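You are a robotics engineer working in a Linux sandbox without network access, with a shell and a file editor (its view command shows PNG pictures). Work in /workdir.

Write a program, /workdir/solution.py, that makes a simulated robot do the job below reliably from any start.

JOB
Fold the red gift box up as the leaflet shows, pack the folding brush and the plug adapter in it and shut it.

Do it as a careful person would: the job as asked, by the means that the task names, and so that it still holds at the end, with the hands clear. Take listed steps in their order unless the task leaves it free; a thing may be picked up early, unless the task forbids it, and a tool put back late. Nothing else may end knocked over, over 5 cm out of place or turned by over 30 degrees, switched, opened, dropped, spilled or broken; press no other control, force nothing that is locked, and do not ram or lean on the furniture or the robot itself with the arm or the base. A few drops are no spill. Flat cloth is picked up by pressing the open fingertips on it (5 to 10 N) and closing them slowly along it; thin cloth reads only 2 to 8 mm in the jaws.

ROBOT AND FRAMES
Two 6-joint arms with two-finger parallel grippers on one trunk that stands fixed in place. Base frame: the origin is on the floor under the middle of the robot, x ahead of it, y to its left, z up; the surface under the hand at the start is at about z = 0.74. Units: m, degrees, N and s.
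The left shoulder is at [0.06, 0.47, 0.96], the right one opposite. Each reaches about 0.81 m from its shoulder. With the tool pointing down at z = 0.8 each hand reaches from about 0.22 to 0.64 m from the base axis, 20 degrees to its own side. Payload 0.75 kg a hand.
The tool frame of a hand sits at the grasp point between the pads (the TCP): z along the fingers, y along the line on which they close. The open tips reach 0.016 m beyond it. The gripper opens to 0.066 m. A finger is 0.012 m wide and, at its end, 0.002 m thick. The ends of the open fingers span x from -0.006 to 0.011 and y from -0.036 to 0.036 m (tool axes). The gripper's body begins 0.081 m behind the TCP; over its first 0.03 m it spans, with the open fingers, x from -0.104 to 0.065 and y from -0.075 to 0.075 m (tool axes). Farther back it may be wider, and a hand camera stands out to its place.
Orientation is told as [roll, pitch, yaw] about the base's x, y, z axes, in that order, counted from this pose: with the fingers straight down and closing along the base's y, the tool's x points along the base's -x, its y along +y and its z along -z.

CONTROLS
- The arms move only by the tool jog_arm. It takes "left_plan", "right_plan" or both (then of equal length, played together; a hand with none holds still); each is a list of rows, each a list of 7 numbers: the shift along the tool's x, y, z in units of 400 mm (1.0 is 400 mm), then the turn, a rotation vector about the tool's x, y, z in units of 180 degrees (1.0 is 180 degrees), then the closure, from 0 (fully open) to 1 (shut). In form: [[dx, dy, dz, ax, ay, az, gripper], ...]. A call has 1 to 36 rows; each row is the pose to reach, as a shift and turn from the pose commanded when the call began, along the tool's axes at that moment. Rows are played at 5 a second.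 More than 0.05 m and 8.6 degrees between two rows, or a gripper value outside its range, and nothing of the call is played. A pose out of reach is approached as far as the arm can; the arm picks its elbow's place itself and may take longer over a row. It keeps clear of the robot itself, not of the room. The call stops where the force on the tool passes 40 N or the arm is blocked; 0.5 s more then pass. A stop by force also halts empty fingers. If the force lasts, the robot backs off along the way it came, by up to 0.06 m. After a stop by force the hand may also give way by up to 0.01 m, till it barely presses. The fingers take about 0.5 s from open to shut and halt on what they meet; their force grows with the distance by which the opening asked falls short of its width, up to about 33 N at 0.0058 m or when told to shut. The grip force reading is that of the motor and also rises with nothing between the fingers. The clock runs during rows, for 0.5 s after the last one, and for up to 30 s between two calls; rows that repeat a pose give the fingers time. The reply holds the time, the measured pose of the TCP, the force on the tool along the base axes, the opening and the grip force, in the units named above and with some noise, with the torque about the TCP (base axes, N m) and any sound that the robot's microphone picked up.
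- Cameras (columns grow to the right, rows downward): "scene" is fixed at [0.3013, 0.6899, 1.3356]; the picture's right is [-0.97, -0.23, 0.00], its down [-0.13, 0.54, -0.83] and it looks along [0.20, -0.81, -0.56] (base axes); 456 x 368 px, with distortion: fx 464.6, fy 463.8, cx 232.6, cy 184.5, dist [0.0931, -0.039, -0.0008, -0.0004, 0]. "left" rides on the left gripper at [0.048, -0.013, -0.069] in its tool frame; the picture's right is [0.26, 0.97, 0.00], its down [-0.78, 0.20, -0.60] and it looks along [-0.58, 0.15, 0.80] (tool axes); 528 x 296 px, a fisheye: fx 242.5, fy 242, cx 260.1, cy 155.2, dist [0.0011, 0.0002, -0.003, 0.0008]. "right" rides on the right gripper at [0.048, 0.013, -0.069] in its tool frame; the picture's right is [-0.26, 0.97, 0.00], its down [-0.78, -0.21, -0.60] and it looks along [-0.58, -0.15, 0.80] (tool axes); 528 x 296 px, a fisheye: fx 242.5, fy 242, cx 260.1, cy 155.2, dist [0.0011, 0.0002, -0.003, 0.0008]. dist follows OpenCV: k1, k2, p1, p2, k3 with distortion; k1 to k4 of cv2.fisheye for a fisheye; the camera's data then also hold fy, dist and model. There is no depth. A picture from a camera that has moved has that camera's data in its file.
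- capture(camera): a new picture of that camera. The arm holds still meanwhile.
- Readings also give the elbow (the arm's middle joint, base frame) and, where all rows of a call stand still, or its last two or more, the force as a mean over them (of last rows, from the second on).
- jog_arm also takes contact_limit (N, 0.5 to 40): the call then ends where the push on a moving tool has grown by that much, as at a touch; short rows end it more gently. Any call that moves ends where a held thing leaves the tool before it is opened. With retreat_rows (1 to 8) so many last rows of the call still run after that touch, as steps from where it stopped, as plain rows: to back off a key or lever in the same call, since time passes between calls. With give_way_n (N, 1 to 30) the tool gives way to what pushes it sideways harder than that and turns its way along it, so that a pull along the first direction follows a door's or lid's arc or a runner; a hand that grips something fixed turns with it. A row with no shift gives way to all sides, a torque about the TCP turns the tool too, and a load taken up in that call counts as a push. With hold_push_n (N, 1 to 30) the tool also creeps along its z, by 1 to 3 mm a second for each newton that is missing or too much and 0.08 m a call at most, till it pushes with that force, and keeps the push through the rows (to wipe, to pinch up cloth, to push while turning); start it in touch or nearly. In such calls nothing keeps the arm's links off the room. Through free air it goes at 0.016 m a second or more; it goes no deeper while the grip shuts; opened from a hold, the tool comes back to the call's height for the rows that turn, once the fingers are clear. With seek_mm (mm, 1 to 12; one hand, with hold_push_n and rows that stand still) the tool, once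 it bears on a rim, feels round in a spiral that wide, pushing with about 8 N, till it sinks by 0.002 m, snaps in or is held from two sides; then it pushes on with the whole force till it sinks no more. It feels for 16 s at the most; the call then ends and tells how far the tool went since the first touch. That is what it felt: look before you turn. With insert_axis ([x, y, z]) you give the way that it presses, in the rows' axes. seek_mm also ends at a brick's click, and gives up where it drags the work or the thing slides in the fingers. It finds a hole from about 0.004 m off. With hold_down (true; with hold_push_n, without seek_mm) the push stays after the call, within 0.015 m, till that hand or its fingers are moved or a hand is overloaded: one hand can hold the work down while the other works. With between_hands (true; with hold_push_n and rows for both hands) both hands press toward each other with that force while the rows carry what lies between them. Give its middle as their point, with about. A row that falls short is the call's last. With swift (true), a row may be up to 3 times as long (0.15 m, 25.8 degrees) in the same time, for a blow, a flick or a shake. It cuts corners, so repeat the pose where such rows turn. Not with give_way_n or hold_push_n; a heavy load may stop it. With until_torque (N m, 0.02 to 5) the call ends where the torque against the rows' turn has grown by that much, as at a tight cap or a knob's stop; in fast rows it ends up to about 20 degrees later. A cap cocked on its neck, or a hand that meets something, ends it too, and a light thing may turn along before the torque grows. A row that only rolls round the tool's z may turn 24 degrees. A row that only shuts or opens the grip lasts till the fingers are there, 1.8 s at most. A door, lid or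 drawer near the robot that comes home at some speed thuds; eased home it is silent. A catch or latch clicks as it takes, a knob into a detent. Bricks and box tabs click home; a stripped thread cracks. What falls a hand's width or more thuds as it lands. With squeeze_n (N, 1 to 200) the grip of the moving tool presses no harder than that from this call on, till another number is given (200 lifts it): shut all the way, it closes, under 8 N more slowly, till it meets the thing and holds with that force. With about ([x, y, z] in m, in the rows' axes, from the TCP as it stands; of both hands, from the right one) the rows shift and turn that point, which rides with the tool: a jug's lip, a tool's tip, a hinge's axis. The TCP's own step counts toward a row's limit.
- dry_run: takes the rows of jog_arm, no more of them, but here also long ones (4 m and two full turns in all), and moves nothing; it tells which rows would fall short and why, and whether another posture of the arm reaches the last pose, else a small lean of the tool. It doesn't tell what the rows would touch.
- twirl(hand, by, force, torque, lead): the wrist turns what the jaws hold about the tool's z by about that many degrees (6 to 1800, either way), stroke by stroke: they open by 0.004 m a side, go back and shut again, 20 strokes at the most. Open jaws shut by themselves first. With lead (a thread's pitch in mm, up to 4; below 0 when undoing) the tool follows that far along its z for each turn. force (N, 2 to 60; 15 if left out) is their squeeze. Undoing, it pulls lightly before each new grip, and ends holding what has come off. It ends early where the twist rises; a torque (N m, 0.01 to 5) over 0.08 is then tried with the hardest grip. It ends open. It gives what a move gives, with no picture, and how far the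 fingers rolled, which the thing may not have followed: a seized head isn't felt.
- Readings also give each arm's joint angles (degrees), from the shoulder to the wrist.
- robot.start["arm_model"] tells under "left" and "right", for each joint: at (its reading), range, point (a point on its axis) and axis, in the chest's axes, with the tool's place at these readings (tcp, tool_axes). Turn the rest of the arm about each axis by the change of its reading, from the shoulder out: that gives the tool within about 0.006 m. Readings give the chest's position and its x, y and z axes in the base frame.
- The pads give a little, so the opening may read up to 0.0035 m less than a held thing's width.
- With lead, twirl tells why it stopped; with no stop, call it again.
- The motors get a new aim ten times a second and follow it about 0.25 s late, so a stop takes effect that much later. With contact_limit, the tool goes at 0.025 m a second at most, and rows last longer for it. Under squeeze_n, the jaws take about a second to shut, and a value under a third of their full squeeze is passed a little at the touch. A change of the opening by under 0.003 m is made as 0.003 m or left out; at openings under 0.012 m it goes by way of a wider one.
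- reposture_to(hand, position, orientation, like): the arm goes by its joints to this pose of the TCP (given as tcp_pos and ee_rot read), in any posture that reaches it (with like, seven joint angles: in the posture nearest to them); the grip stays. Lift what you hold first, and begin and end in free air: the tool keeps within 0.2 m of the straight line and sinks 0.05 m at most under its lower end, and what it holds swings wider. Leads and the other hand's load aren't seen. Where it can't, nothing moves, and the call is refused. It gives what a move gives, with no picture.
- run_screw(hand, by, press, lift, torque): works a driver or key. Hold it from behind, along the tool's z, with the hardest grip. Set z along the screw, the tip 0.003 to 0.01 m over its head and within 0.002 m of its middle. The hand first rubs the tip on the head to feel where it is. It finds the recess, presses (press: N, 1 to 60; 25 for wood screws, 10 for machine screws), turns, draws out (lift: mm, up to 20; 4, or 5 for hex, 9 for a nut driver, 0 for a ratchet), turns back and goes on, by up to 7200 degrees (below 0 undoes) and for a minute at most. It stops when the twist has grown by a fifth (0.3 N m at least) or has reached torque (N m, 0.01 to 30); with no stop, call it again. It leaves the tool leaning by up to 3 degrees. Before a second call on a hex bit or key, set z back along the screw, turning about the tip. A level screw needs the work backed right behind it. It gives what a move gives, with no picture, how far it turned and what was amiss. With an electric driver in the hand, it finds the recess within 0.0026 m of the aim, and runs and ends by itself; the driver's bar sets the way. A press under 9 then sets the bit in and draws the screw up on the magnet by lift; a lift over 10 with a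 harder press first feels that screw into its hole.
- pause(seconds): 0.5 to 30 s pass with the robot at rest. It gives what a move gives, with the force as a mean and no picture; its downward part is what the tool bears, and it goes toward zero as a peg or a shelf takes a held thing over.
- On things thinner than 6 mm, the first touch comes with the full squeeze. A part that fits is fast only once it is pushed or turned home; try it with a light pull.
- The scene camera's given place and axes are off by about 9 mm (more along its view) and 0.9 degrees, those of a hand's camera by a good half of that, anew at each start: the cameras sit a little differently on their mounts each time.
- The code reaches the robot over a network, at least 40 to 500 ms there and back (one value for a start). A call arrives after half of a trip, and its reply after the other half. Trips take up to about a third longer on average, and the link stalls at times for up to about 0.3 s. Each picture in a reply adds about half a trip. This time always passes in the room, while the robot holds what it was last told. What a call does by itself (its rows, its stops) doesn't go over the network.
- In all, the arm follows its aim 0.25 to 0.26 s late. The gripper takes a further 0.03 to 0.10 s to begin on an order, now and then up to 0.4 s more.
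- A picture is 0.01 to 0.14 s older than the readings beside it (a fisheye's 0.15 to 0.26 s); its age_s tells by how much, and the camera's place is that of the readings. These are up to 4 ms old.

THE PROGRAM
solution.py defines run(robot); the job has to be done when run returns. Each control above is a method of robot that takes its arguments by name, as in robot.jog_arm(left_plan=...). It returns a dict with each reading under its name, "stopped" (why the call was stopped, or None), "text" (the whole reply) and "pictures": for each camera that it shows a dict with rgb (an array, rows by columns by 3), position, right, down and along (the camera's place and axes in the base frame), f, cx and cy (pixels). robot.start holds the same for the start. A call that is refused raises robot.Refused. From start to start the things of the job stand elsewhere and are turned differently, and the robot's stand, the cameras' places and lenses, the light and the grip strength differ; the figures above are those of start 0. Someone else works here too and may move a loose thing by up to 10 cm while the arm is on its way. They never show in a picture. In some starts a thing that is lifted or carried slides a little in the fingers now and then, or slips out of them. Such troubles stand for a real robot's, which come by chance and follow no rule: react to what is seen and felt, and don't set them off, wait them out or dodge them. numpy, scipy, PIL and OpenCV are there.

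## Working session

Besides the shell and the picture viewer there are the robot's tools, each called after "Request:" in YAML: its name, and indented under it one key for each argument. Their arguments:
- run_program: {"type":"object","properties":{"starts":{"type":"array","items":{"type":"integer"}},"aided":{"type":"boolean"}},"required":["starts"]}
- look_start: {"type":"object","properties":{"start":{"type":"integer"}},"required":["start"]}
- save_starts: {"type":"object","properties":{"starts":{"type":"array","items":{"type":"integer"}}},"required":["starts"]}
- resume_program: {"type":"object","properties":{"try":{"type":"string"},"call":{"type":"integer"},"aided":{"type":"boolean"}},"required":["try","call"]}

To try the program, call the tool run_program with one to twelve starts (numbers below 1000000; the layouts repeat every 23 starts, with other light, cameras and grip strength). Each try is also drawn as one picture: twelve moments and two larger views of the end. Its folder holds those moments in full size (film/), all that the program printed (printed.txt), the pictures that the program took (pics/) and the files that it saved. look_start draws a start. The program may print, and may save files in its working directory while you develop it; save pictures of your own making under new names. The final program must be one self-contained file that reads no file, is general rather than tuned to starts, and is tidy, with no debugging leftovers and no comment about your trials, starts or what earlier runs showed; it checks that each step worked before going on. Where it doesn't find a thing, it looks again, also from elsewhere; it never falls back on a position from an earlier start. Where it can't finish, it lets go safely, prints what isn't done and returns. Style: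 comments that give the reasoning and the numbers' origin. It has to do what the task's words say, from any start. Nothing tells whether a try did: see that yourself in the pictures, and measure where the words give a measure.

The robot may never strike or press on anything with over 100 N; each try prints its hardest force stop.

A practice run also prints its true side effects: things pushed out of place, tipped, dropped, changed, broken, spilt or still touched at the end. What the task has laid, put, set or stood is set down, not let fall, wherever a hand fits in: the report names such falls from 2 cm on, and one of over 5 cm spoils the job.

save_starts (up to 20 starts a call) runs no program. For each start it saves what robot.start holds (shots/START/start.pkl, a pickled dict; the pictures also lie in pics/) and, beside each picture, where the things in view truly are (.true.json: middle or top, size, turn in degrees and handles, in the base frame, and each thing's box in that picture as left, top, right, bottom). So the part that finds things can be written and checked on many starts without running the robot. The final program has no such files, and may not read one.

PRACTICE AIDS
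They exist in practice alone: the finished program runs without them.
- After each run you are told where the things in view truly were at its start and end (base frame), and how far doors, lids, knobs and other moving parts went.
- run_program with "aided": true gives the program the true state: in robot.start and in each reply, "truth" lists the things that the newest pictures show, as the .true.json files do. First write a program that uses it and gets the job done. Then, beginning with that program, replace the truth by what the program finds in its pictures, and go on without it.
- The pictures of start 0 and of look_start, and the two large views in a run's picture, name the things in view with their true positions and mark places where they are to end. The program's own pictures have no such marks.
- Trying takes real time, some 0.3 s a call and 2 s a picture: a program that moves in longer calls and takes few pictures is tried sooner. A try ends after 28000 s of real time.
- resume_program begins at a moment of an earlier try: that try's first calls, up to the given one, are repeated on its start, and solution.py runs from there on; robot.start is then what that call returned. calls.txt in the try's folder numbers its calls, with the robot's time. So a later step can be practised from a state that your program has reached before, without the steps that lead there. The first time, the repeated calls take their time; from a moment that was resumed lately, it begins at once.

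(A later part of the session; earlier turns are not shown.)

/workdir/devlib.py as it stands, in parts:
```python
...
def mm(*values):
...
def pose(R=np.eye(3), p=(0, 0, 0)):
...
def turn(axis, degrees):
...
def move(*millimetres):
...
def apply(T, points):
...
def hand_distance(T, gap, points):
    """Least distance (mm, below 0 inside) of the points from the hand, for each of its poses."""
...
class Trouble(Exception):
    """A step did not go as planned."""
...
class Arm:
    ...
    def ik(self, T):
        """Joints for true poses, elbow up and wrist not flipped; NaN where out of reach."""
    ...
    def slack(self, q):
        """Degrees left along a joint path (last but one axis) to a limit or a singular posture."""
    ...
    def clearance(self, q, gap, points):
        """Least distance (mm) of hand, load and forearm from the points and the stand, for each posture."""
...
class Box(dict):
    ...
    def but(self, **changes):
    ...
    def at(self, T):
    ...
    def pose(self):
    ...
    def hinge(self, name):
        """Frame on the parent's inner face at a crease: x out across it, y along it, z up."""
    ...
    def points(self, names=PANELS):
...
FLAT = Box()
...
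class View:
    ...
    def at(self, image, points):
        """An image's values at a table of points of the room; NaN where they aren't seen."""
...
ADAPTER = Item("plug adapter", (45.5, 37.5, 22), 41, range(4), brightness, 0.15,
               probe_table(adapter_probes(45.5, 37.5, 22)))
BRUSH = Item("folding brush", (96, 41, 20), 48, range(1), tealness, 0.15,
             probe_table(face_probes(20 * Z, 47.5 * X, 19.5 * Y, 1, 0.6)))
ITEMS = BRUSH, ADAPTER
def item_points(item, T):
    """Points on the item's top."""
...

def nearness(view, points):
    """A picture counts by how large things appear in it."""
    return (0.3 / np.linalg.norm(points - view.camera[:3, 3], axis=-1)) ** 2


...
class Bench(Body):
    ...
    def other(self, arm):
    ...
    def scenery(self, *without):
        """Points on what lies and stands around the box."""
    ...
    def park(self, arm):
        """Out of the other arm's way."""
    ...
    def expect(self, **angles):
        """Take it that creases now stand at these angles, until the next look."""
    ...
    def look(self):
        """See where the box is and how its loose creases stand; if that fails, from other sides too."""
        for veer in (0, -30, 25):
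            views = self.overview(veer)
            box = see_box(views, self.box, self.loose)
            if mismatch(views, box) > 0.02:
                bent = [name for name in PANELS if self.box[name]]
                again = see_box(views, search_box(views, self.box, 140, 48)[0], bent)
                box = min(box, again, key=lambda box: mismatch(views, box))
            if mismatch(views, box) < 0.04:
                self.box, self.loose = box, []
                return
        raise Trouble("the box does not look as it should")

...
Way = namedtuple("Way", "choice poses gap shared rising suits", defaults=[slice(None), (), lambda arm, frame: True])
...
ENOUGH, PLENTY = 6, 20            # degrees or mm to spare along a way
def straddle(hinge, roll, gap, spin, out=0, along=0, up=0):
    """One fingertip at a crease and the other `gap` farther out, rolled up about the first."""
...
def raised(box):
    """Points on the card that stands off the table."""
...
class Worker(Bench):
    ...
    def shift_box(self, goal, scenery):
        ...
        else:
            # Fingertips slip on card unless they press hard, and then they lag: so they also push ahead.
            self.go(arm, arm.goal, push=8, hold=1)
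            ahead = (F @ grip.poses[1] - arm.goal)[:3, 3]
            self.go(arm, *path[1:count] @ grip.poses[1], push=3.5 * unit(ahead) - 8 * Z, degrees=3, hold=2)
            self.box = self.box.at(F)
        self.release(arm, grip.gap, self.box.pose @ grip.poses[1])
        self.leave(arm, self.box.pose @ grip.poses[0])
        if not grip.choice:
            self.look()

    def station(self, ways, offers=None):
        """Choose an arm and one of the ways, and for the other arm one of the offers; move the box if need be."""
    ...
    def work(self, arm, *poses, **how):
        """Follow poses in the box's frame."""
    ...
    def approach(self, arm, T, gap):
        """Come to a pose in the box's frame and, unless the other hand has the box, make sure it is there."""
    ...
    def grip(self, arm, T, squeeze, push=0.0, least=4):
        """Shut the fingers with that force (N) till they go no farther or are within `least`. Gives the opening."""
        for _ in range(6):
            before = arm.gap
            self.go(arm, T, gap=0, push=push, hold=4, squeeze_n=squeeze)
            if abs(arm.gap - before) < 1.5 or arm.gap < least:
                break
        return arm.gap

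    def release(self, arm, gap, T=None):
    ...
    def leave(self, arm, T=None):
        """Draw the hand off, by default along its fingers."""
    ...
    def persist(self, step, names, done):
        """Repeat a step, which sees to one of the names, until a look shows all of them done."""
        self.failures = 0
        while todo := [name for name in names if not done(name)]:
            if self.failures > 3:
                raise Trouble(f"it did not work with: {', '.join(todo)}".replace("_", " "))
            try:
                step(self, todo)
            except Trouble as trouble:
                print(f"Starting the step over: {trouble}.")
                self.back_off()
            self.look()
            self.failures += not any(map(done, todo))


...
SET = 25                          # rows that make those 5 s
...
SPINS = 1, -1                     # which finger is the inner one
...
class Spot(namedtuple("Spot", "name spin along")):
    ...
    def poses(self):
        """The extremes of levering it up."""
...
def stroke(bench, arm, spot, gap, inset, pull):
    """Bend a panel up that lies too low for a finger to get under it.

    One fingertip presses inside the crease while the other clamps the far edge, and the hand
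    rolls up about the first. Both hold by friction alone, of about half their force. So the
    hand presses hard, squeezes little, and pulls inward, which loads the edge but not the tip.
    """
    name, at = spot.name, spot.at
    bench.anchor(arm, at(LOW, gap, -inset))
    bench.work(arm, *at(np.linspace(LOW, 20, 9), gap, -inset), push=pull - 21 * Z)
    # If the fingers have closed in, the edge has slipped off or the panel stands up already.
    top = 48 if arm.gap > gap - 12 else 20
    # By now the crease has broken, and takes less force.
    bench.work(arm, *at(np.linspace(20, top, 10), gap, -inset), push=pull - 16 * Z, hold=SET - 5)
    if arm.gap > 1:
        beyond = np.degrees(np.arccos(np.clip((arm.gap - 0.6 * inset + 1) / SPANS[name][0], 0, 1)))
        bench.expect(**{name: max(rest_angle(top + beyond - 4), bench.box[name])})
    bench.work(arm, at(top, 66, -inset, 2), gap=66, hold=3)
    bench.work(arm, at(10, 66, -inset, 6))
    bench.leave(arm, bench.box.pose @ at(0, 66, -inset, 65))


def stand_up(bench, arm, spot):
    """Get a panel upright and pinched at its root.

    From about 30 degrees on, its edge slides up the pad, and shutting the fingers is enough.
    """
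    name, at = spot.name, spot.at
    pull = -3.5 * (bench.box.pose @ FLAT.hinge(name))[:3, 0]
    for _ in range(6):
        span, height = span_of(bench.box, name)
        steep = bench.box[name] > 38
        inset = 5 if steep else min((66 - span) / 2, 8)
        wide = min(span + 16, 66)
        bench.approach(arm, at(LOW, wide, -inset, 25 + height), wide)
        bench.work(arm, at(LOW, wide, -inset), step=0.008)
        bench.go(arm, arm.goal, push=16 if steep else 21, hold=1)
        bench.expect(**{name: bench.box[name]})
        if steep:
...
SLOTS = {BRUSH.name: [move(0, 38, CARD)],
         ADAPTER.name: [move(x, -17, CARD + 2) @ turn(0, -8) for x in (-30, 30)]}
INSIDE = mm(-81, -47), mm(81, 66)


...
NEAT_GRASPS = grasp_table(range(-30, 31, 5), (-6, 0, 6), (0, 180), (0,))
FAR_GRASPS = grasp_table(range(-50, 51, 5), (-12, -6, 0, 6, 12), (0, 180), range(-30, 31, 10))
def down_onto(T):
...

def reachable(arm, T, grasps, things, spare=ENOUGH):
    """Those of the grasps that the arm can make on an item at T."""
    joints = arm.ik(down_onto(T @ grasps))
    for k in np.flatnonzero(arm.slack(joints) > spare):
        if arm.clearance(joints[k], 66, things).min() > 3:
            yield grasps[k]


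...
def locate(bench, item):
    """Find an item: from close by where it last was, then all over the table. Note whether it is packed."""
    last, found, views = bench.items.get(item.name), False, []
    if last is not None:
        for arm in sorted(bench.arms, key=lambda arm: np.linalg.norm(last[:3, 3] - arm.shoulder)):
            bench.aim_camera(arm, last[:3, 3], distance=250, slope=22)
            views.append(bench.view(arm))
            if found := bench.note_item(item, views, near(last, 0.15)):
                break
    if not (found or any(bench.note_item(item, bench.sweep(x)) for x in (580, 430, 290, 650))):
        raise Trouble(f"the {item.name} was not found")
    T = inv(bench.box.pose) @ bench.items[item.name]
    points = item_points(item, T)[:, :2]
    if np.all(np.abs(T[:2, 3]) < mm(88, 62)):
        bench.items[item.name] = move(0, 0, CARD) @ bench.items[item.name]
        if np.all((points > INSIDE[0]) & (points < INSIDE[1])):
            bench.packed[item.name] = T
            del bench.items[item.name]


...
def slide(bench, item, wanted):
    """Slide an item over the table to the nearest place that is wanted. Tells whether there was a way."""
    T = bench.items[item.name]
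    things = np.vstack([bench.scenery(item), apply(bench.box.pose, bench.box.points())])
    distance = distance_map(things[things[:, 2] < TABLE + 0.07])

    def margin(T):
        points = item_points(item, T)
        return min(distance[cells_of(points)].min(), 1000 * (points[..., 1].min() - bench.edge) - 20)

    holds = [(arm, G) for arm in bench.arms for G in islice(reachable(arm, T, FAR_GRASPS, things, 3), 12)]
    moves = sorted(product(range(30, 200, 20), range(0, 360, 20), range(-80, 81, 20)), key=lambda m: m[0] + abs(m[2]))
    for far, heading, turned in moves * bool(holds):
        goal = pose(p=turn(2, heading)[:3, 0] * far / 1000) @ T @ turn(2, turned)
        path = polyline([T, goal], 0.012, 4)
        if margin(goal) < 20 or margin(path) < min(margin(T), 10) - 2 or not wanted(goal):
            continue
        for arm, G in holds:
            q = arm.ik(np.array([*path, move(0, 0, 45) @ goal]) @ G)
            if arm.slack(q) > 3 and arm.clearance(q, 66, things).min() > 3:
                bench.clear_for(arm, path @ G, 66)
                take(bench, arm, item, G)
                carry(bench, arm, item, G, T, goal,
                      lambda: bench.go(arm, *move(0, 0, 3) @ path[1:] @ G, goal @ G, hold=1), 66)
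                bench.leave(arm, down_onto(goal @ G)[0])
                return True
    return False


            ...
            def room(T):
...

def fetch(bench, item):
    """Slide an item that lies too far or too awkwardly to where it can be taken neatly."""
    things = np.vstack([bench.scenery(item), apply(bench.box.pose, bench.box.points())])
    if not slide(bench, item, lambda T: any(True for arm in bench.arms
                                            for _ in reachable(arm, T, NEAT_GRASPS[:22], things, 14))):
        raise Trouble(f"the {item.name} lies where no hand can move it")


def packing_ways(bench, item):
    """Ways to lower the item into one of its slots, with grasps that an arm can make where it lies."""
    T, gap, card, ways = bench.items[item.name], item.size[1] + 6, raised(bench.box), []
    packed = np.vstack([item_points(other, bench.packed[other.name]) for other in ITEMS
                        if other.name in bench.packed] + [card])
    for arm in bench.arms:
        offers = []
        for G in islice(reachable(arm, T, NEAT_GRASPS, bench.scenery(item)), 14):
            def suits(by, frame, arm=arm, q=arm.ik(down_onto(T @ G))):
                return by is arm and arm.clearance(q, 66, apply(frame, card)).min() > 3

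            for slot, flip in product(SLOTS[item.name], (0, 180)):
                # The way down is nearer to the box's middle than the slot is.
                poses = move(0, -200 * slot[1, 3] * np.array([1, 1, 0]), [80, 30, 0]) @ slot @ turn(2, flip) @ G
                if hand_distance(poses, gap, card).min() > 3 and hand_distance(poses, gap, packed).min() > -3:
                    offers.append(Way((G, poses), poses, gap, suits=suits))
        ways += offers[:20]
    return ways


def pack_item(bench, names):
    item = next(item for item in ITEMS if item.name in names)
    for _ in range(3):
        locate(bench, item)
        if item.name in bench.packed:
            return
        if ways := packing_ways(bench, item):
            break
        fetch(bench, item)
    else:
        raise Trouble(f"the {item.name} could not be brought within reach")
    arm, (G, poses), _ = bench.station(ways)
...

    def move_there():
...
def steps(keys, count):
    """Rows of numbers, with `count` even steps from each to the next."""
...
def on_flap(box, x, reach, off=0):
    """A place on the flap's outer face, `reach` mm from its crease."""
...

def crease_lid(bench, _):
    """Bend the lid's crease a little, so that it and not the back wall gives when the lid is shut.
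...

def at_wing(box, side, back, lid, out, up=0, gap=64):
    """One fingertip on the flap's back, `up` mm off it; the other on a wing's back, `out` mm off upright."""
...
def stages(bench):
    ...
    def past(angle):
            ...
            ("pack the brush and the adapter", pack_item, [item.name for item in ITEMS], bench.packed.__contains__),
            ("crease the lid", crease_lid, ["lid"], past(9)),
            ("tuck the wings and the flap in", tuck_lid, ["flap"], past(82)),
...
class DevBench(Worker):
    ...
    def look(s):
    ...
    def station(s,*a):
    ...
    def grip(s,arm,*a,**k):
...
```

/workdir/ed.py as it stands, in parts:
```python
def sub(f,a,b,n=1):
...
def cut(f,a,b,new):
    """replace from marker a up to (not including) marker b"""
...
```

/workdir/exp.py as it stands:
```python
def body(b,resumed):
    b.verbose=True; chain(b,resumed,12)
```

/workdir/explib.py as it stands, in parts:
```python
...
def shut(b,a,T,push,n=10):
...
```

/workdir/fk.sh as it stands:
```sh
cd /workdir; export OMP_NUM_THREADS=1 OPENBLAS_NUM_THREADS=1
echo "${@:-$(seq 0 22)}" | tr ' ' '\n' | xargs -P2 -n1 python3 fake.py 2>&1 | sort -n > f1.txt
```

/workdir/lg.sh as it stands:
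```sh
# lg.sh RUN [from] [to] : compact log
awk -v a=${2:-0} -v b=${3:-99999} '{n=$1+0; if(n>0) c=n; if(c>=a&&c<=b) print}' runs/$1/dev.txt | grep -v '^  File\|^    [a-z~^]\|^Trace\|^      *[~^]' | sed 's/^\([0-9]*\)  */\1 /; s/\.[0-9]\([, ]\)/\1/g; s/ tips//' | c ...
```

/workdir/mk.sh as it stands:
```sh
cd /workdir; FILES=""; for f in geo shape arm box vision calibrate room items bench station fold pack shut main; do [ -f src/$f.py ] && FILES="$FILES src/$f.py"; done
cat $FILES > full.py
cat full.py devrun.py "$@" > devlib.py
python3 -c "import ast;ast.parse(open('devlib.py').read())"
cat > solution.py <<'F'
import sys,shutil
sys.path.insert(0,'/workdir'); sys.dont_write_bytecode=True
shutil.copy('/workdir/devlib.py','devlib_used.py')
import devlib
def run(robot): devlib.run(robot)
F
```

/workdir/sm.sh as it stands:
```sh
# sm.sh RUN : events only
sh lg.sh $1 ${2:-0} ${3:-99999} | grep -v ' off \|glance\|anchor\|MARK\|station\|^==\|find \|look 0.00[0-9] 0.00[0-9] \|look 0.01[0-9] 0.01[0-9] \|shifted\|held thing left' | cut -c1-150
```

```bash
cd /workdir; cat ed.py; cat > e.py <<'E'
from ed import *
cut('shut','def crease_lid','def at_wing','''def over_corner(box, spin, back, lid, gap=18):
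    """The nearly shut fingers astride the outer corner between lid and flap."""
    slope, flap = back + lid - 90, box["flap"] + 5
    roll = np.clip(slope + flap / 2, 40, 80)
    reach = min(20 + max(0, flap - 60) / 6, gap * np.sin(np.radians(roll - slope)) / np.sin(np.radians(flap)))
    tip = on_flap(box.but(back=back, lid=lid, flap=flap), 0, reach)
    return straddle(pose(p=tip) @ turn(2, 90), roll - 90, gap, spin)


def crease_lid(bench, _):
    """Bend the lid's crease a little, so that it and not the back wall gives when the lid is shut.

    One hand clamps the front wall. The other leads the lid's end round, which keeps the box from tipping.
    With a bend much over 35 degrees the back wall would lag behind, and the wings would come down on the ears.
    """
    box = bench.box
    keys = [(box["back"] - 10, 0), (65, 0), (88, 0), (90, 18), (90, 30 + 4 * bench.failures), (45, 14)]

    def path(spin, keys):
        return np.array([over_corner(box, spin, *key) for key in keys])

    # Leaning out by 42 degrees, the clamp stays clear of the flap.
    clamps = [straddle(move(0, -63, 50) @ turn(2, -90), -42, 24, spin, -12) for spin in SPINS]
    arm, spin, hold = bench.station([Way(spin, path(spin, keys), 18) for spin in SPINS],
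                                    [Way(None, np.array([T @ move(0, 0, -35), T]), 26) for T in clamps])
    holder = bench.other(arm)
    bench.approach(holder, hold.poses[0], 36)
    bench.work(holder, hold.poses[1])
    if bench.grip(holder, holder.goal, 8, push=1) < 5:
        raise Trouble("the front wall was missed")
    bench.approach(arm, path(spin, keys)[0], 18)
    bench.expect(back=45, lid=17)
    bench.work(arm, *path(spin, steps(keys[:4], 6)))
    bench.work(arm, *path(spin, steps(keys[3:5], 6)), hold=SET)
    bench.work(arm, *path(spin, steps(keys[4:], 10)))
    bench.leave(arm)
    bench.park(arm)
    bench.release(holder, 44)
    bench.leave(holder)


''')
sub('main','["lid"], past(9))','["lid"], past(12))')
sub('bench','''                self.box, self.loose = box, []
''','''                # Red on red, the double wall's inside is hardly seen; but the tabs leave it no choice.
                self.box, self.loose = box.but(rim=82, inner=98) if box.locked else box, []
''')
sub('station','''        if not grip.choice:
            self.look()
''','''        self.look()
''')
sub('station','if self.failures > 3:','if self.failures > 5:')
sub('fold','''    bench.leave(arm, bench.box.pose @ at(0, 66, -inset, 65))
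''','''    bench.leave(arm, bench.box.pose @ at(0, 66, -inset, 65))
    bench.look()
''')
sub('fold','''    pull = -3.5 * (bench.box.pose @ FLAT.hinge(name))[:3, 0]
    for _ in range(6):
''','''    for _ in range(6):
        pull = -3.5 * (bench.box.pose @ FLAT.hinge(name))[:3, 0]
''')
cut('pack','def fetch','def pack_item','''def fitting_grasps(bench, item):
    """The grasps with which the item fits into a slot, each with its ways down there."""
    gap, card, fitting = item.size[1] + 6, raised(bench.box), []
    packed = np.vstack([item_points(other, bench.packed[other.name]) for other in ITEMS
                        if other.name in bench.packed] + [card])
    for G in NEAT_GRASPS:
        # The way down is nearer to the box's middle than the slot is.
        ways = [move(0, -200 * slot[1, 3] * np.array([1, 1, 0]), [80, 30, 0]) @ slot @ turn(2, flip) @ G
                for slot, flip in product(SLOTS[item.name], (0, 180))]
        fitting.append((G, [poses for poses in ways if hand_distance(poses, gap, card).min() > 3
                            and hand_distance(poses, gap, packed).min() > -3]))
    return [(G, ways) for G, ways in fitting if ways]


def fetch(bench, item, fitting):
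    """Slide an item that lies too far or too awkwardly to where one of the fitting grasps can be made."""
    things = np.vstack([bench.scenery(item), apply(bench.box.pose, bench.box.points())])
    grasps = np.reshape([G for G, _ in fitting[:22]], (-1, 4, 4))
    if not slide(bench, item, lambda T: any(len(reachable(arm, T, grasps, things, 14, 1)) for arm in bench.arms)):
        raise Trouble(f"the {item.name} lies where no hand can move it")


def packing_ways(bench, item, fitting):
    """Ways to lower the item into one of its slots, with grasps that an arm can make where it lies."""
    T, card, ways = bench.items[item.name], raised(bench.box), []
    grasps = np.reshape([G for G, _ in fitting], (-1, 4, 4))
    for arm in bench.arms:
        offers = []
        for k in reachable(arm, T, grasps, bench.scenery(item), ENOUGH, 14):
            def suits(by, frame, arm=arm, q=arm.ik(down_onto(T @ grasps[k]))):
                return by is arm and arm.clearance(q, 66, apply(frame, card)).min() > 3

            offers += [Way((grasps[k], poses), poses, item.size[1] + 6, suits=suits) for poses in fitting[k][1]]
        ways += offers[:20]
    return ways


''')
cut('pack','def reachable','def near','''def reachable(arm, T, grasps, things, spare, most):
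    """The numbers of the first few grasps that the arm can make on an item at T."""
    joints = arm.ik(down_onto(T @ grasps))
    return list(islice((k for k in np.flatnonzero(arm.slack(joints) > spare)
                        if arm.clearance(joints[k], 66, things).min() > 3), most))


''')
sub('pack','any(len(reachable(arm, T, grasps, things, 14, 1)) for','any(reachable(arm, T, grasps, things, 14, 1) for')
sub('pack','holds = [(arm, G) for arm in bench.arms for G in islice(reachable(arm, T, FAR_GRASPS, things, 3), 12)]','holds = [(arm, FAR_GRASPS[k]) for arm in bench.arms for k in reachable(arm, T, FAR_GRASPS, things, 3, 12)]')
sub('pack','''    for _ in range(3):
        locate(bench, item)''','''    fitting = fitting_grasps(bench, item)
    for _ in range(3):
        locate(bench, item)''')
sub('pack','packing_ways(bench, item):\n            break\n        fetch(bench, item)','packing_ways(bench, item, fitting):\n            break\n        fetch(bench, item, fitting)')
sub('pack','''INSIDE = mm(-81, -47), mm(81, 66)
''','''# Corners of the floor's part in which each must end; the brush has to leave the adapter its room.
INSIDE = {BRUSH.name: (mm(-81, 8), mm(81, 66)), ADAPTER.name: (mm(-81, -47), mm(81, 66))}
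''')
sub('pack','''        if np.all((points > INSIDE[0]) & (points < INSIDE[1])):''','''        if np.all((points > INSIDE[item.name][0]) & (points < INSIDE[item.name][1])):''')
E
python3 e.py; sh mk.sh exp.py; time sh fk.sh 0 2; cat f1.txt
```

```text
def sub(f,a,b,n=1):
    f='/workdir/src/'+f+'.py' if '.' not in f else f
    s=open(f).read(); assert a in s,(f,a); open(f,'w').write(s.replace(a,b) if n==0 else s.replace(a,b,n))
def cut(f,a,b,new):
    """replace from marker a up to (not including) marker b"""
    f='/workdir/src/'+f+'.py' if '.' not in f else f
    s=open(f).read(); i=s.index(a); j=s.index(b,i+1) if b else len(s); open(f,'w').write(s[:i]+new+s[j:])
0 19s shifts 7 rows 4018 |rpaR(360,-144,-20)(370,-150,-20)pRpp|osipRR|feaRRRp(355,-150,-20)pR|cfrRp|rinRp|pta|rpa(355,-150,10)L(310,-250,-30)pRpp|rbap(310,10,-0)pL|pit~f564,98~LR|cliLp|tli(385,50,80)L|pliL
2 19s shifts 6 rows 4020 |rpaR(400,-170,-0)R|osiRpR|feaRRpR(355,-170,0)R|cfrRp|rin(340,-110,0)Rp|pta|rpaL(325,-270,-20)pRpp|rbap(325,10,0)pL|pit~f521,-44~RR|cliLp|tli(385,50,80)L|pliL
real	0m20.832s
user	0m38.756s
sys	0m0.534s
```

Request:
run_program:
  starts: [4,7,9,10,11,12]
  aided: true

```text
start 4: the program ran to its end; ended at 1144 s after 669 calls; force stops 0; side effects: none; picture: runs/088_start4/film.png
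truly, at the start (base frame, m): red gift box middle [0.329, -0.018, 0.741], turned 37.0 degrees; folding brush middle [0.501, 0.196, 0.75], turned -130.0 degrees; red gift box inside top [0.328, -0.016, 0.743], turned 37.0 degrees; plug adapter middle [0.566, -0.065, 0.751], turned 23.0 degrees; red gift box left front ear middle [0.289, -0.164, 0.741], turned to -0.0 degrees (shut 90.0, open 0.0); red gift box front wall middle [0.386, -0.094, 0.741], turned to -0.0 degrees (shut 90.0, open 0.0); red gift box wall top middle [0.406, -0.119, 0.741], turned to -0.0 degrees (shut 90.0, open 0.0); red gift box right back ear middle [0.368, 0.129, 0.741], turned to 0.0 degrees (shut 90.0, open 0.0); red gift box right lid wing middle [0.301, 0.198, 0.741], turned to 0.0 degrees (shut 90.0, open 0.0); red gift box inner wall middle [0.425, -0.144, 0.741], turned to -0.0 degrees (shut 90.0, open 0.0); red gift box left side middle [0.233, -0.09, 0.741], turned to 0.0 degrees (shut 90.0, open 0.0); red gift box back wall middle [0.271, 0.058, 0.741], turned to -0.0 degrees (shut 90.0, open 0.0); red gift box lid middle [0.217, 0.13, 0.741], turned to -0.0 degrees (shut 90.0, open 0.0); red gift box right side middle [0.424, 0.055, 0.741], turned to -0.0 degrees (shut 90.0, open 0.0); red gift box lid flap middle [0.165, 0.198, 0.741], turned to -0.0 degrees (shut 90.0, open 0.0); red gift box right front ear middle [0.48, -0.019, 0.741], turned to -0.0 degrees (shut 90.0, open 0.0)
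truly, at the end (base frame, m): red gift box middle [0.306, 0.017, 0.741], turned 36.0 degrees; folding brush middle [0.501, 0.196, 0.75], turned -130.0 degrees; red gift box inside top [0.305, 0.019, 0.743], turned 36.0 degrees; plug adapter middle [0.566, -0.065, 0.751], turned 23.0 degrees; red gift box left side middle [0.23, -0.039, 0.77], turned to 83.8 degrees (shut 90.0, open 0.0); red gift box left back ear middle [0.214, 0.031, 0.773], turned to 85.7 degrees (shut 90.0, open 0.0); red gift box left front ear middle [0.291, -0.074, 0.773], turned to 86.8 degrees (shut 90.0, open 0.0); red gift box lid flap middle [0.146, 0.236, 0.742], turned to 0.2 degrees (shut 90.0, open 0.0); red gift box lid middle [0.196, 0.167, 0.742], turned to -0.0 degrees (shut 90.0, open 0.0); red gift box inner wall middle [0.368, -0.067, 0.792], turned to 47.2 degrees (shut 90.0, open 0.0); red gift box right lid wing middle [0.281, 0.233, 0.742], turned to 0.7 degrees (shut 90.0, open 0.0); red gift box right back ear middle [0.32, 0.109, 0.773], turned to 84.5 degrees (shut 90.0, open 0.0); red gift box front wall middle [0.361, -0.058, 0.752], turned to 21.4 degrees (shut 90.0, open 0.0); red gift box wall top middle [0.377, -0.08, 0.766], turned to 57.2 degrees (shut 90.0, open 0.0); red gift box back wall middle [0.249, 0.094, 0.742], turned to 0.0 degrees (shut 90.0, open 0.0); red gift box right front ear middle [0.397, 0.004, 0.773], turned to 86.8 degrees (shut 90.0, open 0.0)
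truly, parts that move: red gift box left front ear turns from 90 (shut) to 0 (open) degrees: -0 at the start, -31.1 to 149.1 on the way, 86.8 at the end; red gift box front wall turns from 90 (shut) to 0 (open) degrees: -0 at the start, -0.9 to 90.5 on the way, 21.4 at the end; red gift box wall top turns from 90 (shut) to 0 (open) degrees: -0 at the start, -0.1 to 98.4 on the way, 57.2 at the end; red gift box right back ear turns from 90 (shut) to 0 (open) degrees: 0 at the start, -32.7 to 148.3 on the way, 84.5 at the end; red gift box right lid wing turns from 90 (shut) to 0 (open) degrees: 0 at the start, 0 to 1.2 on the way, 0.7 at the end; red gift box inner wall turns from 90 (shut) to 0 (open) degrees: -0 at the start, -0 to 90.1 on the way, 47.2 at the end; red gift box left side turns from 90 (shut) to 0 (open) degrees: 0 at the start, -0.2 to 149.4 on the way, 83.8 at the end; red gift box back wall turns from 90 (shut) to 0 (open) degrees: -0 at the start, -1.3 to 1 on the way, 0 at the end

start 7: the program ran to its end; ended at 1675 s after 859 calls; force stops 2, the hardest at 41 N; side effects: none; picture: runs/088_start7/film.png
truly, at the start (base frame, m): red gift box middle [0.305, -0.032, 0.741], turned -29.0 degrees; folding brush middle [0.476, -0.124, 0.75], turned 62.0 degrees; red gift box inside top [0.306, -0.031, 0.743], turned -29.0 degrees; plug adapter middle [0.576, -0.071, 0.751], turned 127.0 degrees; red gift box back wall middle [0.351, 0.051, 0.741], turned to -0.0 degrees (shut 90.0, open 0.0); red gift box lid middle [0.395, 0.13, 0.742], turned to 0.0 degrees (shut 90.0, open 0.0); red gift box left lid wing middle [0.301, 0.185, 0.742], turned to 0.0 degrees (shut 90.0, open 0.0); red gift box left back ear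 middle [0.245, 0.107, 0.742], turned to 0.0 degrees (shut 90.0, open 0.0); red gift box lid flap middle [0.436, 0.205, 0.741], turned to -0.0 degrees (shut 90.0, open 0.0); red gift box right lid wing middle [0.491, 0.081, 0.742], turned to 0.0 degrees (shut 90.0, open 0.0); red gift box left side middle [0.2, 0.026, 0.741], turned to -0.0 degrees (shut 90.0, open 0.0); short finger middle [0.465, 0.245, 0.76], turned -90.0 degrees; red gift box right back ear middle [0.455, -0.009, 0.742], turned to 0.0 degrees (shut 90.0, open 0.0); long finger middle [0.515, 0.245, 0.766], turned -90.0 degrees; long finger middle [0.465, 0.295, 0.766], turned -90.0 degrees; red gift box right side middle [0.41, -0.09, 0.741], turned to -0.0 degrees (shut 90.0, open 0.0)
truly, at the end (base frame, m): red gift box middle [0.294, 0.078, 0.741], turned -160.0 degrees; folding brush middle [0.306, 0.04, 0.753], turned -169.0 degrees; red gift box inside top [0.294, 0.076, 0.743], turned -160.0 degrees; plug adapter middle [0.314, 0.101, 0.754], turned 107.0 degrees; red gift box lid flap middle [0.363, -0.114, 0.878], turned to 52.0 degrees (shut 90.0, open 0.0); red gift box right lid wing middle [0.257, -0.094, 0.829], turned to 72.7 degrees (shut 90.0, open 0.0); red gift box wall top middle [0.272, 0.138, 0.799], turned to 80.8 degrees (shut 90.0, open 0.0); red gift box lid middle [0.348, -0.073, 0.812], turned to 11.7 degrees (shut 90.0, open 0.0); red gift box inner wall middle [0.274, 0.134, 0.771], turned to 98.4 degrees (shut 90.0, open 0.0); red gift box front wall middle [0.271, 0.141, 0.77], turned to 89.6 degrees (shut 90.0, open 0.0); red gift box right side middle [0.208, 0.047, 0.77], turned to 89.6 degrees (shut 90.0, open 0.0); red gift box right back ear middle [0.257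, -0.004, 0.77], turned to 87.3 degrees (shut 90.0, open 0.0); red gift box left lid wing middle [0.437, -0.031, 0.828], turned to 58.9 degrees (shut 90.0, open 0.0); red gift box left side middle [0.38, 0.109, 0.77], turned to 89.7 degrees (shut 90.0, open 0.0); red gift box back wall middle [0.325, -0.008, 0.756], turned to 30.9 degrees (shut 90.0, open 0.0); red gift box left back ear middle [0.374, 0.038, 0.77], turned to 87.4 degrees (shut 90.0, open 0.0)
truly, parts that move: red gift box back wall turns from 90 (shut) to 0 (open) degrees: -0 at the start, -1.8 to 71.8 on the way, 30.9 at the end; red gift box lid turns from 90 (shut) to 0 (open) degrees: 0 at the start, -1.7 to 27.2 on the way, 11.7 at the end; red gift box left lid wing turns from 90 (shut) to 0 (open) degrees: 0 at the start, 0 to 126.5 on the way, 58.9 at the end; red gift box left back ear turns from 90 (shut) to 0 (open) degrees: 0 at the start, -36.8 to 150 on the way, 87.4 at the end; red gift box lid flap turns from 90 (shut) to 0 (open) degrees: -0 at the start, -5 to 91 on the way, 52 at the end; red gift box right lid wing turns from 90 (shut) to 0 (open) degrees: 0 at the start, 0 to 124.9 on the way, 72.7 at the end; red gift box left side turns from 90 (shut) to 0 (open) degrees: -0 at the start, -0 to 150.9 on the way, 89.7 at the end; red gift box right back ear turns from 90 (shut) to 0 (open) degrees: 0 at the start, -30.9 to 149.9 on the way, 87.3 at the end

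start 9: the program ran to its end; ended at 1183 s after 695 calls; force stops 0; side effects: none; picture: runs/088_start9/film.png
truly, at the start (base frame, m): red gift box middle [0.32, -0.137, 0.741], turned -17.0 degrees; folding brush middle [0.612, 0.048, 0.75], turned 28.0 degrees; red gift box inside top [0.321, -0.135, 0.743], turned -17.0 degrees; plug adapter middle [0.554, -0.162, 0.751], turned 149.0 degrees; red gift box right front ear middle [0.408, -0.261, 0.741], turned to -0.0 degrees (shut 90.0, open 0.0); red gift box lid middle [0.375, 0.04, 0.741], turned to -0.0 degrees (shut 90.0, open 0.0); red gift box right side middle [0.435, -0.172, 0.741], turned to -0.0 degrees (shut 90.0, open 0.0); red gift box back wall middle [0.348, -0.046, 0.741], turned to -0.0 degrees (shut 90.0, open 0.0); red gift box left lid wing middle [0.272, 0.075, 0.741], turned to 0.0 degrees (shut 90.0, open 0.0); red gift box lid flap middle [0.4, 0.122, 0.741], turned to -0.0 degrees (shut 90.0, open 0.0); red gift box front wall middle [0.292, -0.228, 0.741], turned to -0.0 degrees (shut 90.0, open 0.0); red gift box left back ear middle [0.233, -0.013, 0.741], turned to 0.0 degrees (shut 90.0, open 0.0); red gift box right lid wing middle [0.479, 0.011, 0.741], turned to 0.0 degrees (shut 90.0, open 0.0); red gift box wall top middle [0.283, -0.259, 0.741], turned to -0.0 degrees (shut 90.0, open 0.0); red gift box inner wall middle [0.274, -0.289, 0.741], turned to -0.0 degrees (shut 90.0, open 0.0); red gift box right back ear middle [0.462, -0.084, 0.741], turned to 0.0 degrees (shut 90.0, open 0.0)
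truly, at the end (base frame, m): red gift box middle [0.33, -0.076, 0.741], turned -20.0 degrees; folding brush middle [0.612, 0.048, 0.75], turned 28.0 degrees; red gift box inside top [0.331, -0.074, 0.743], turned -20.0 degrees; plug adapter middle [0.554, -0.162, 0.751], turned 149.0 degrees; red gift box lid flap middle [0.4, 0.113, 0.888], turned to 40.6 degrees (shut 90.0, open 0.0); red gift box left lid wing middle [0.294, 0.089, 0.839], turned to 76.7 degrees (shut 90.0, open 0.0); red gift box lid middle [0.384, 0.068, 0.822], turned to 0.4 degrees (shut 90.0, open 0.0); red gift box wall top middle [0.308, -0.136, 0.799], turned to 80.4 degrees (shut 90.0, open 0.0); red gift box inner wall middle [0.31, -0.132, 0.772], turned to 98.8 degrees (shut 90.0, open 0.0); red gift box front wall middle [0.307, -0.139, 0.77], turned to 89.6 degrees (shut 90.0, open 0.0); red gift box left back ear middle [0.295, 0.006, 0.77], turned to 87.0 degrees (shut 90.0, open 0.0); red gift box right lid wing middle [0.467, 0.025, 0.839], turned to 72.5 degrees (shut 90.0, open 0.0); red gift box left side middle [0.245, -0.044, 0.77], turned to 90.1 degrees (shut 90.0, open 0.0); red gift box back wall middle [0.361, 0.006, 0.761], turned to 42.5 degrees (shut 90.0, open 0.0); red gift box right side middle [0.416, -0.108, 0.77], turned to 89.8 degrees (shut 90.0, open 0.0); red gift box right back ear middle [0.411, -0.037, 0.77], turned to 87.0 degrees (shut 90.0, open 0.0)
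truly, parts that move: red gift box right front ear turns from 90 (shut) to 0 (open) degrees: -0 at the start, -21 to 149.9 on the way, 89.6 at the end; red gift box lid turns from 90 (shut) to 0 (open) degrees: -0 at the start, -1.3 to 7.4 on the way, 0.4 at the end; red gift box right side turns from 90 (shut) to 0 (open) degrees: -0 at the start, -0 to 145.7 on the way, 89.8 at the end; red gift box back wall turns from 90 (shut) to 0 (open) degrees: -0 at the start, -2 to 90.1 on the way, 42.5 at the end; red gift box left lid wing turns from 90 (shut) to 0 (open) degrees: 0 at the start, 0 to 134.6 on the way, 76.7 at the end; red gift box lid flap turns from 90 (shut) to 0 (open) degrees: -0 at the start, -5.6 to 135.1 on the way, 40.6 at the end; red gift box front wall turns from 90 (shut) to 0 (open) degrees: -0 at the start, -0 to 90.6 on the way, 89.6 at the end; red gift box left back ear turns from 90 (shut) to 0 (open) degrees: 0 at the start, -32.2 to 149.6 on the way, 87 at the end

start 10: the program ran to its end; ended at 1441 s after 838 calls; force stops 2, the hardest at 44 N; side effects: none; picture: runs/088_start10/film.png
truly, at the start (base frame, m): red gift box middle [0.38, -0.289, 0.741], turned -18.0 degrees; folding brush middle [0.582, 0.061, 0.75], turned 111.0 degrees; red gift box inside top [0.38, -0.287, 0.743], turned -18.0 degrees; plug adapter middle [0.607, -0.234, 0.751], turned -154.0 degrees; lamp lens middle [0.437, 0.585, 0.753], turned -90.0 degrees; medium roller middle [0.509, 0.584, 0.771], turned -90.0 degrees; heat dial middle [0.437, 0.646, 0.748], turned -50.0 degrees; small roller middle [0.509, 0.646, 0.771], turned -90.0 degrees; small roller middle [0.437, 0.709, 0.771], turned -90.0 degrees; air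 baffle middle [0.47, 0.485, 0.752], turned -90.0 degrees; medium roller middle [0.509, 0.709, 0.771], turned -90.0 degrees; large roller middle [0.581, 0.584, 0.771], turned -90.0 degrees; red gift box right front ear middle [0.465, -0.414, 0.741], turned to -0.0 degrees (shut 90.0, open 0.0); large roller middle [0.581, 0.646, 0.771], turned -90.0 degrees; red gift box right side middle [0.494, -0.326, 0.741], turned to -0.0 degrees (shut 90.0, open 0.0); center button middle [0.45, 0.405, 0.749], turned -90.0 degrees
truly, at the end (base frame, m): red gift box right back ear middle [0.334, 0.086, 0.77], turned to 89.5 degrees (shut 90.0, open 0.0); red gift box left lid wing middle [0.366, -0.072, 0.775], turned to 88.2 degrees (shut 90.0, open 0.0); red gift box right lid wing middle [0.396, 0.101, 0.775], turned to 88.2 degrees (shut 90.0, open 0.0); red gift box left side middle [0.37, -0.077, 0.77], turned to 89.9 degrees (shut 90.0, open 0.0); red gift box left back ear middle [0.313, -0.037, 0.77], turned to 89.5 degrees (shut 90.0, open 0.0); red gift box lid middle [0.379, 0.015, 0.796], turned to 94.4 degrees (shut 90.0, open 0.0); red gift box right side middle [0.402, 0.104, 0.77], turned to 89.7 degrees (shut 90.0, open 0.0); red gift box back wall middle [0.319, 0.025, 0.77], turned to 87.9 degrees (shut 90.0, open 0.0); red gift box wall top middle [0.448, 0.003, 0.799], turned to 80.9 degrees (shut 90.0, open 0.0); short finger middle [0.465, 0.145, 0.76], turned -90.0 degrees; long finger middle [0.465, 0.195, 0.766], turned -90.0 degrees; red gift box inner wall middle [0.445, 0.003, 0.771], turned to 98.3 degrees (shut 90.0, open 0.0); red gift box front wall middle [0.452, 0.002, 0.77], turned to 89.6 degrees (shut 90.0, open 0.0); long finger middle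 [0.515, 0.145, 0.766], turned -90.0 degrees; short finger middle [0.515, 0.195, 0.76], turned -90.0 degrees; long finger middle [0.565, 0.145, 0.766], turned -90.0 degrees
truly, parts that move: red gift box right front ear turns from 90 (shut) to 0 (open) degrees: -0 at the start, -35.1 to 148.9 on the way, 89.6 at the end; red gift box right side turns from 90 (shut) to 0 (open) degrees: -0 at the start, -0 to 150.6 on the way, 89.7 at the end; red gift box left front ear turns from 90 (shut) to 0 (open) degrees: -0 at the start, -40.9 to 149.4 on the way, 89.6 at the end; red gift box left side turns from 90 (shut) to 0 (open) degrees: -0 at the start, -0 to 151.9 on the way, 89.9 at the end; red gift box front wall turns from 90 (shut) to 0 (open) degrees: -0 at the start, -0 to 90.6 on the way, 89.6 at the end; red gift box left back ear turns from 90 (shut) to 0 (open) degrees: 0 at the start, -41.2 to 149.3 on the way, 89.5 at the end; red gift box left lid wing turns from 90 (shut) to 0 (open) degrees: 0 at the start, 0 to 124.7 on the way, 88.2 at the end; red gift box wall top turns from 90 (shut) to 0 (open) degrees: -0 at the start, -0.1 to 98.4 on the way, 80.9 at the end

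start 11: the program ran to its end; ended at 515 s after 332 calls; force stops 0; side effects: none; picture: runs/088_start11/film.png
truly, at the start (base frame, m): red gift box middle [0.302, -0.042, 0.741], turned -10.0 degrees; folding brush middle [0.585, 0.053, 0.75], turned -45.0 degrees; red gift box inside top [0.302, -0.041, 0.743], turned -10.0 degrees; plug adapter middle [0.584, -0.211, 0.751], turned 41.0 degrees; lamp lens middle [0.437, 0.685, 0.753], turned -90.0 degrees; medium roller middle [0.509, 0.684, 0.771], turned -90.0 degrees; small roller middle [0.437, 0.809, 0.771], turned -90.0 degrees; heat dial middle [0.437, 0.746, 0.748], turned -50.0 degrees; small roller middle [0.509, 0.746, 0.771], turned -90.0 degrees; air baffle middle [0.47, 0.585, 0.752], turned -90.0 degrees; medium roller middle [0.509, 0.809, 0.771], turned -90.0 degrees; red gift box right front ear middle [0.405, -0.154, 0.741], turned to -0.0 degrees (shut 90.0, open 0.0); red gift box inner wall middle [0.276, -0.199, 0.741], turned to -0.0 degrees (shut 90.0, open 0.0); red gift box wall top middle [0.281, -0.168, 0.741], turned to -0.0 degrees (shut 90.0, open 0.0); red gift box front wall middle [0.286, -0.136, 0.741], turned to -0.0 degrees (shut 90.0, open 0.0); large roller middle [0.581, 0.684, 0.771], turned -90.0 degrees
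truly, at the end (base frame, m): red gift box middle [0.302, -0.042, 0.741], turned -10.0 degrees; folding brush middle [0.585, 0.053, 0.75], turned -45.0 degrees; red gift box inside top [0.302, -0.041, 0.743], turned -10.0 degrees; plug adapter middle [0.584, -0.211, 0.751], turned 41.0 degrees; red gift box left lid wing middle [0.227, 0.161, 0.741], turned to 0.0 degrees (shut 90.0, open 0.0); red gift box front wall middle [0.286, -0.136, 0.741], turned to -0.0 degrees (shut 90.0, open 0.0); red gift box wall top middle [0.281, -0.168, 0.741], turned to -0.0 degrees (shut 90.0, open 0.0); red gift box left back ear middle [0.199, 0.069, 0.741], turned to 0.0 degrees (shut 90.0, open 0.0); red gift box left front ear middle [0.168, -0.114, 0.741], turned to -0.0 degrees (shut 90.0, open 0.0); red gift box lid middle [0.333, 0.14, 0.741], turned to -0.0 degrees (shut 90.0, open 0.0); red gift box inner wall middle [0.276, -0.199, 0.741], turned to -0.0 degrees (shut 90.0, open 0.0); red gift box left side middle [0.184, -0.022, 0.741], turned to -0.0 degrees (shut 90.0, open 0.0); red gift box lid flap middle [0.347, 0.225, 0.741], turned to -0.0 degrees (shut 90.0, open 0.0); red gift box back wall middle [0.318, 0.052, 0.741], turned to -0.0 degrees (shut 90.0, open 0.0); red gift box right front ear middle [0.405, -0.154, 0.741], turned to -0.0 degrees (shut 90.0, open 0.0); red gift box right side middle [0.421, -0.062, 0.741], turned to -0.0 degrees (shut 90.0, open 0.0)
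truly, parts that move: red gift box right front ear turns from 90 (shut) to 0 (open) degrees: -0 at the start, -0 to -0 on the way, -0 at the end; red gift box inner wall turns from 90 (shut) to 0 (open) degrees: -0 at the start, -0 to -0 on the way, -0 at the end; red gift box wall top turns from 90 (shut) to 0 (open) degrees: -0 at the start, -0 to -0 on the way, -0 at the end; red gift box front wall turns from 90 (shut) to 0 (open) degrees: -0 at the start, -0 to -0 on the way, -0 at the end; red gift box left lid wing turns from 90 (shut) to 0 (open) degrees: 0 at the start, 0 to 0 on the way, 0 at the end; red gift box lid turns from 90 (shut) to 0 (open) degrees: -0 at the start, -0 to -0 on the way, -0 at the end; red gift box lid flap turns from 90 (shut) to 0 (open) degrees: -0 at the start, -0 to -0 on the way, -0 at the end; red gift box left back ear turns from 90 (shut) to 0 (open) degrees: 0 at the start, 0 to 0 on the way, 0 at the end

start 12: the program ran to its end; ended at 1472 s after 860 calls; force stops 0; side effects: none; picture: runs/088_start12/film.png
truly, at the start (base frame, m): red gift box middle [0.303, -0.046, 0.741], turned 10.0 degrees; folding brush middle [0.555, 0.018, 0.75], turned -65.0 degrees; red gift box inside top [0.303, -0.044, 0.743], turned 10.0 degrees; plug adapter middle [0.511, -0.109, 0.751], turned 166.0 degrees; red gift box right lid wing middle [0.377, 0.158, 0.741], turned to 0.0 degrees (shut 90.0, open 0.0); red gift box lid middle [0.271, 0.136, 0.741], turned to -0.0 degrees (shut 90.0, open 0.0); red gift box back wall middle [0.287, 0.048, 0.741], turned to -0.0 degrees (shut 90.0, open 0.0); red gift box right back ear middle [0.405, 0.066, 0.741], turned to 0.0 degrees (shut 90.0, open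 0.0); red gift box lid flap middle [0.257, 0.22, 0.741], turned to -0.0 degrees (shut 90.0, open 0.0); short finger middle [0.465, 0.245, 0.76], turned -90.0 degrees; red gift box inner wall middle [0.33, -0.202, 0.741], turned to -0.0 degrees (shut 90.0, open 0.0); red gift box wall top middle [0.325, -0.171, 0.741], turned to -0.0 degrees (shut 90.0, open 0.0); red gift box front wall middle [0.319, -0.14, 0.741], turned to -0.0 degrees (shut 90.0, open 0.0); red gift box left lid wing middle [0.164, 0.121, 0.741], turned to 0.0 degrees (shut 90.0, open 0.0); long finger middle [0.465, 0.295, 0.766], turned -90.0 degrees; long finger middle [0.515, 0.245, 0.766], turned -90.0 degrees
truly, at the end (base frame, m): red gift box right back ear middle [0.336, 0.101, 0.77], turned to 89.5 degrees (shut 90.0, open 0.0); red gift box left lid wing middle [0.375, -0.055, 0.776], turned to 88.2 degrees (shut 90.0, open 0.0); red gift box right lid wing middle [0.398, 0.119, 0.776], turned to 88.2 degrees (shut 90.0, open 0.0); red gift box left back ear middle [0.32, -0.022, 0.77], turned to 89.5 degrees (shut 90.0, open 0.0); red gift box left side middle [0.379, -0.059, 0.77], turned to 89.9 degrees (shut 90.0, open 0.0); red gift box lid middle [0.384, 0.032, 0.797], turned to 93.7 degrees (shut 90.0, open 0.0); red gift box right side middle [0.403, 0.122, 0.77], turned to 89.5 degrees (shut 90.0, open 0.0); red gift box back wall middle [0.324, 0.04, 0.77], turned to 87.9 degrees (shut 90.0, open 0.0); red gift box wall top middle [0.454, 0.023, 0.799], turned to 81.7 degrees (shut 90.0, open 0.0); red gift box inner wall middle [0.45, 0.024, 0.771], turned to 97.5 degrees (shut 90.0, open 0.0); short finger middle [0.465, 0.245, 0.76], turned -90.0 degrees; red gift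 box front wall middle [0.457, 0.023, 0.77], turned to 89.6 degrees (shut 90.0, open 0.0); long finger middle [0.465, 0.295, 0.766], turned -90.0 degrees; long finger middle [0.515, 0.245, 0.766], turned -90.0 degrees; short finger middle [0.515, 0.295, 0.76], turned -90.0 degrees; long finger middle [0.565, 0.245, 0.766], turned -90.0 degrees
truly, parts that move: red gift box right lid wing turns from 90 (shut) to 0 (open) degrees: 0 at the start, 0 to 125 on the way, 88.2 at the end; red gift box lid turns from 90 (shut) to 0 (open) degrees: -0 at the start, -1.3 to 93.7 on the way, 93.7 at the end; red gift box back wall turns from 90 (shut) to 0 (open) degrees: -0 at the start, -1.3 to 90.4 on the way, 87.9 at the end; red gift box right back ear turns from 90 (shut) to 0 (open) degrees: 0 at the start, -19.5 to 148.3 on the way, 89.5 at the end; red gift box lid flap turns from 90 (shut) to 0 (open) degrees: -0 at the start, -4.6 to 107.3 on the way, 86.1 at the end; red gift box inner wall turns from 90 (shut) to 0 (open) degrees: -0 at the start, -0 to 109.7 on the way, 97.5 at the end; red gift box wall top turns from 90 (shut) to 0 (open) degrees: -0 at the start, -0.2 to 98.4 on the way, 81.7 at the end; red gift box front wall turns from 90 (shut) to 0 (open) degrees: -0 at the start, -1.6 to 90.6 on the way, 89.6 at the end
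```

```bash
cd /workdir; for s in 4 7 9 10 11 12; do echo "-- $s"; sh sm.sh 088_start$s | cut -c1-140; done
```

```text
-- 4
(322 -17 37.5)  | err -7 1 0  edge -0.252
Starting the step over: the inner wall did not come to the front wall.
Starting the step over: the inner wall did not come to the front wall.
521 look 0.036 0.036 0.037 0.036 (325 -19 38.2) front=37 rim=35 inner=97 | err -5 -0 0 front+4 rim-13 inner+61
Starting the step over: the inner wall did not come to the front wall.
558 look 0.031 0.031 0.062 0.031 (322 -12 37.4) front=17 rim=51 inner=102 | err -6 0 0 front-4 inner+55
Starting the step over: the inner wall did not come to the front wall.
595 look 0.029 0.029 0.047 0.029 (313 1 37.1) front=26 rim=35 inner=98 | err -7 0 0 front+6 rim-22 inner+51
Starting the step over: the inner wall did not come to the front wall.
632 look 0.033 0.033 0.047 0.033 (303 13 37.0) front=28 rim=35 inner=97 | err -6 0 0 front+9 rim-22 inner+50
Starting the step over: the inner wall did not come to the front wall.
669 look 0.039 0.039 0.031 0.031 (300 17 37.0) front=36 rim=20 inner=97 LS=82 | err -5 -0 0 front+14 rim-37 inner+50
devlib.Trouble: it did not work with: front
-- 7
(302 -36 -29.5)  | err -3 -4 -0  edge -0.308
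187 look 0.080 0.080 0.001 0.001 (337 -64 -9.8) RS=68 | err -3 -4 -0 
 220 NOTE stopped in row 27 (right hand): the force on the tool passed its limit at 40 N (the readings are from after the stop); the command
Starting the step over: the arm was stopped: stopped in row 27 (right hand): the force on the tool passed its limit at 40 N (the readings ar
 554 NOTE stopped in row 5 (left hand): the force on the tool passed its limit at 41 N (the readings are from after the stop); the commanded
Starting the step over: the arm was stopped: stopped in row 5 (left hand): the force on the tool passed its limit at 41 N (the readings are 
 597 NOTE heard: click, click
Starting the step over: the box cannot be got to where the next step is within reach.
Starting the step over: the box cannot be got to where the next step is within reach.
Starting the step over: the box cannot be got to where the next step is within reach.
Starting the step over: the box cannot be got to where the next step is within reach.
Starting the step over: the box cannot be got to where the next step is within reach.
Starting the step over: the box cannot be got to where the next step is within reach.
devlib.Trouble: it did not work with: flap
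-- 9
(317 -138 -17.4)  | err -3 -1 -0  edge -0.304
 447 NOTE heard: click, click
Starting the step over: the folding brush lies where no hand can move it.
Starting the step over: the folding brush lies where no hand can move it.
Starting the step over: the folding brush lies where no hand can move it.
Starting the step over: the folding brush lies where no hand can move it.
Starting the step over: the folding brush lies where no hand can move it.
Starting the step over: the folding brush lies where no hand can move it.
devlib.Trouble: it did not work with: folding brush, plug adapter
-- 10
(384 -289 -18.5)  | err 4 -0 -0  edge -0.404
Starting the step over: the inner wall did not come to the front wall.
 469 NOTE heard: click, click
 470 NOTE stopped in row 2 (right hand): the force on the tool passed its limit at 40 N (the readings are from after the stop); the commande
Starting the step over: the arm was stopped: stopped in row 2 (right hand): the force on the tool passed its limit at 40 N (the readings are
 627 NOTE stopped in row 2 (left hand): the force on the tool passed its limit at 44 N (the readings are from after the stop); the commanded
Starting the step over: the arm was stopped: stopped in row 2 (left hand): the force on the tool passed its limit at 44 N (the readings are 
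-- 11
devlib.Trouble: the arms could not be calibrated
-- 12
(295 -44 9.9)  | err -8 2 -0  edge -0.300
Starting the step over: the inner wall did not come to the front wall.
 481 NOTE heard: click, click
```

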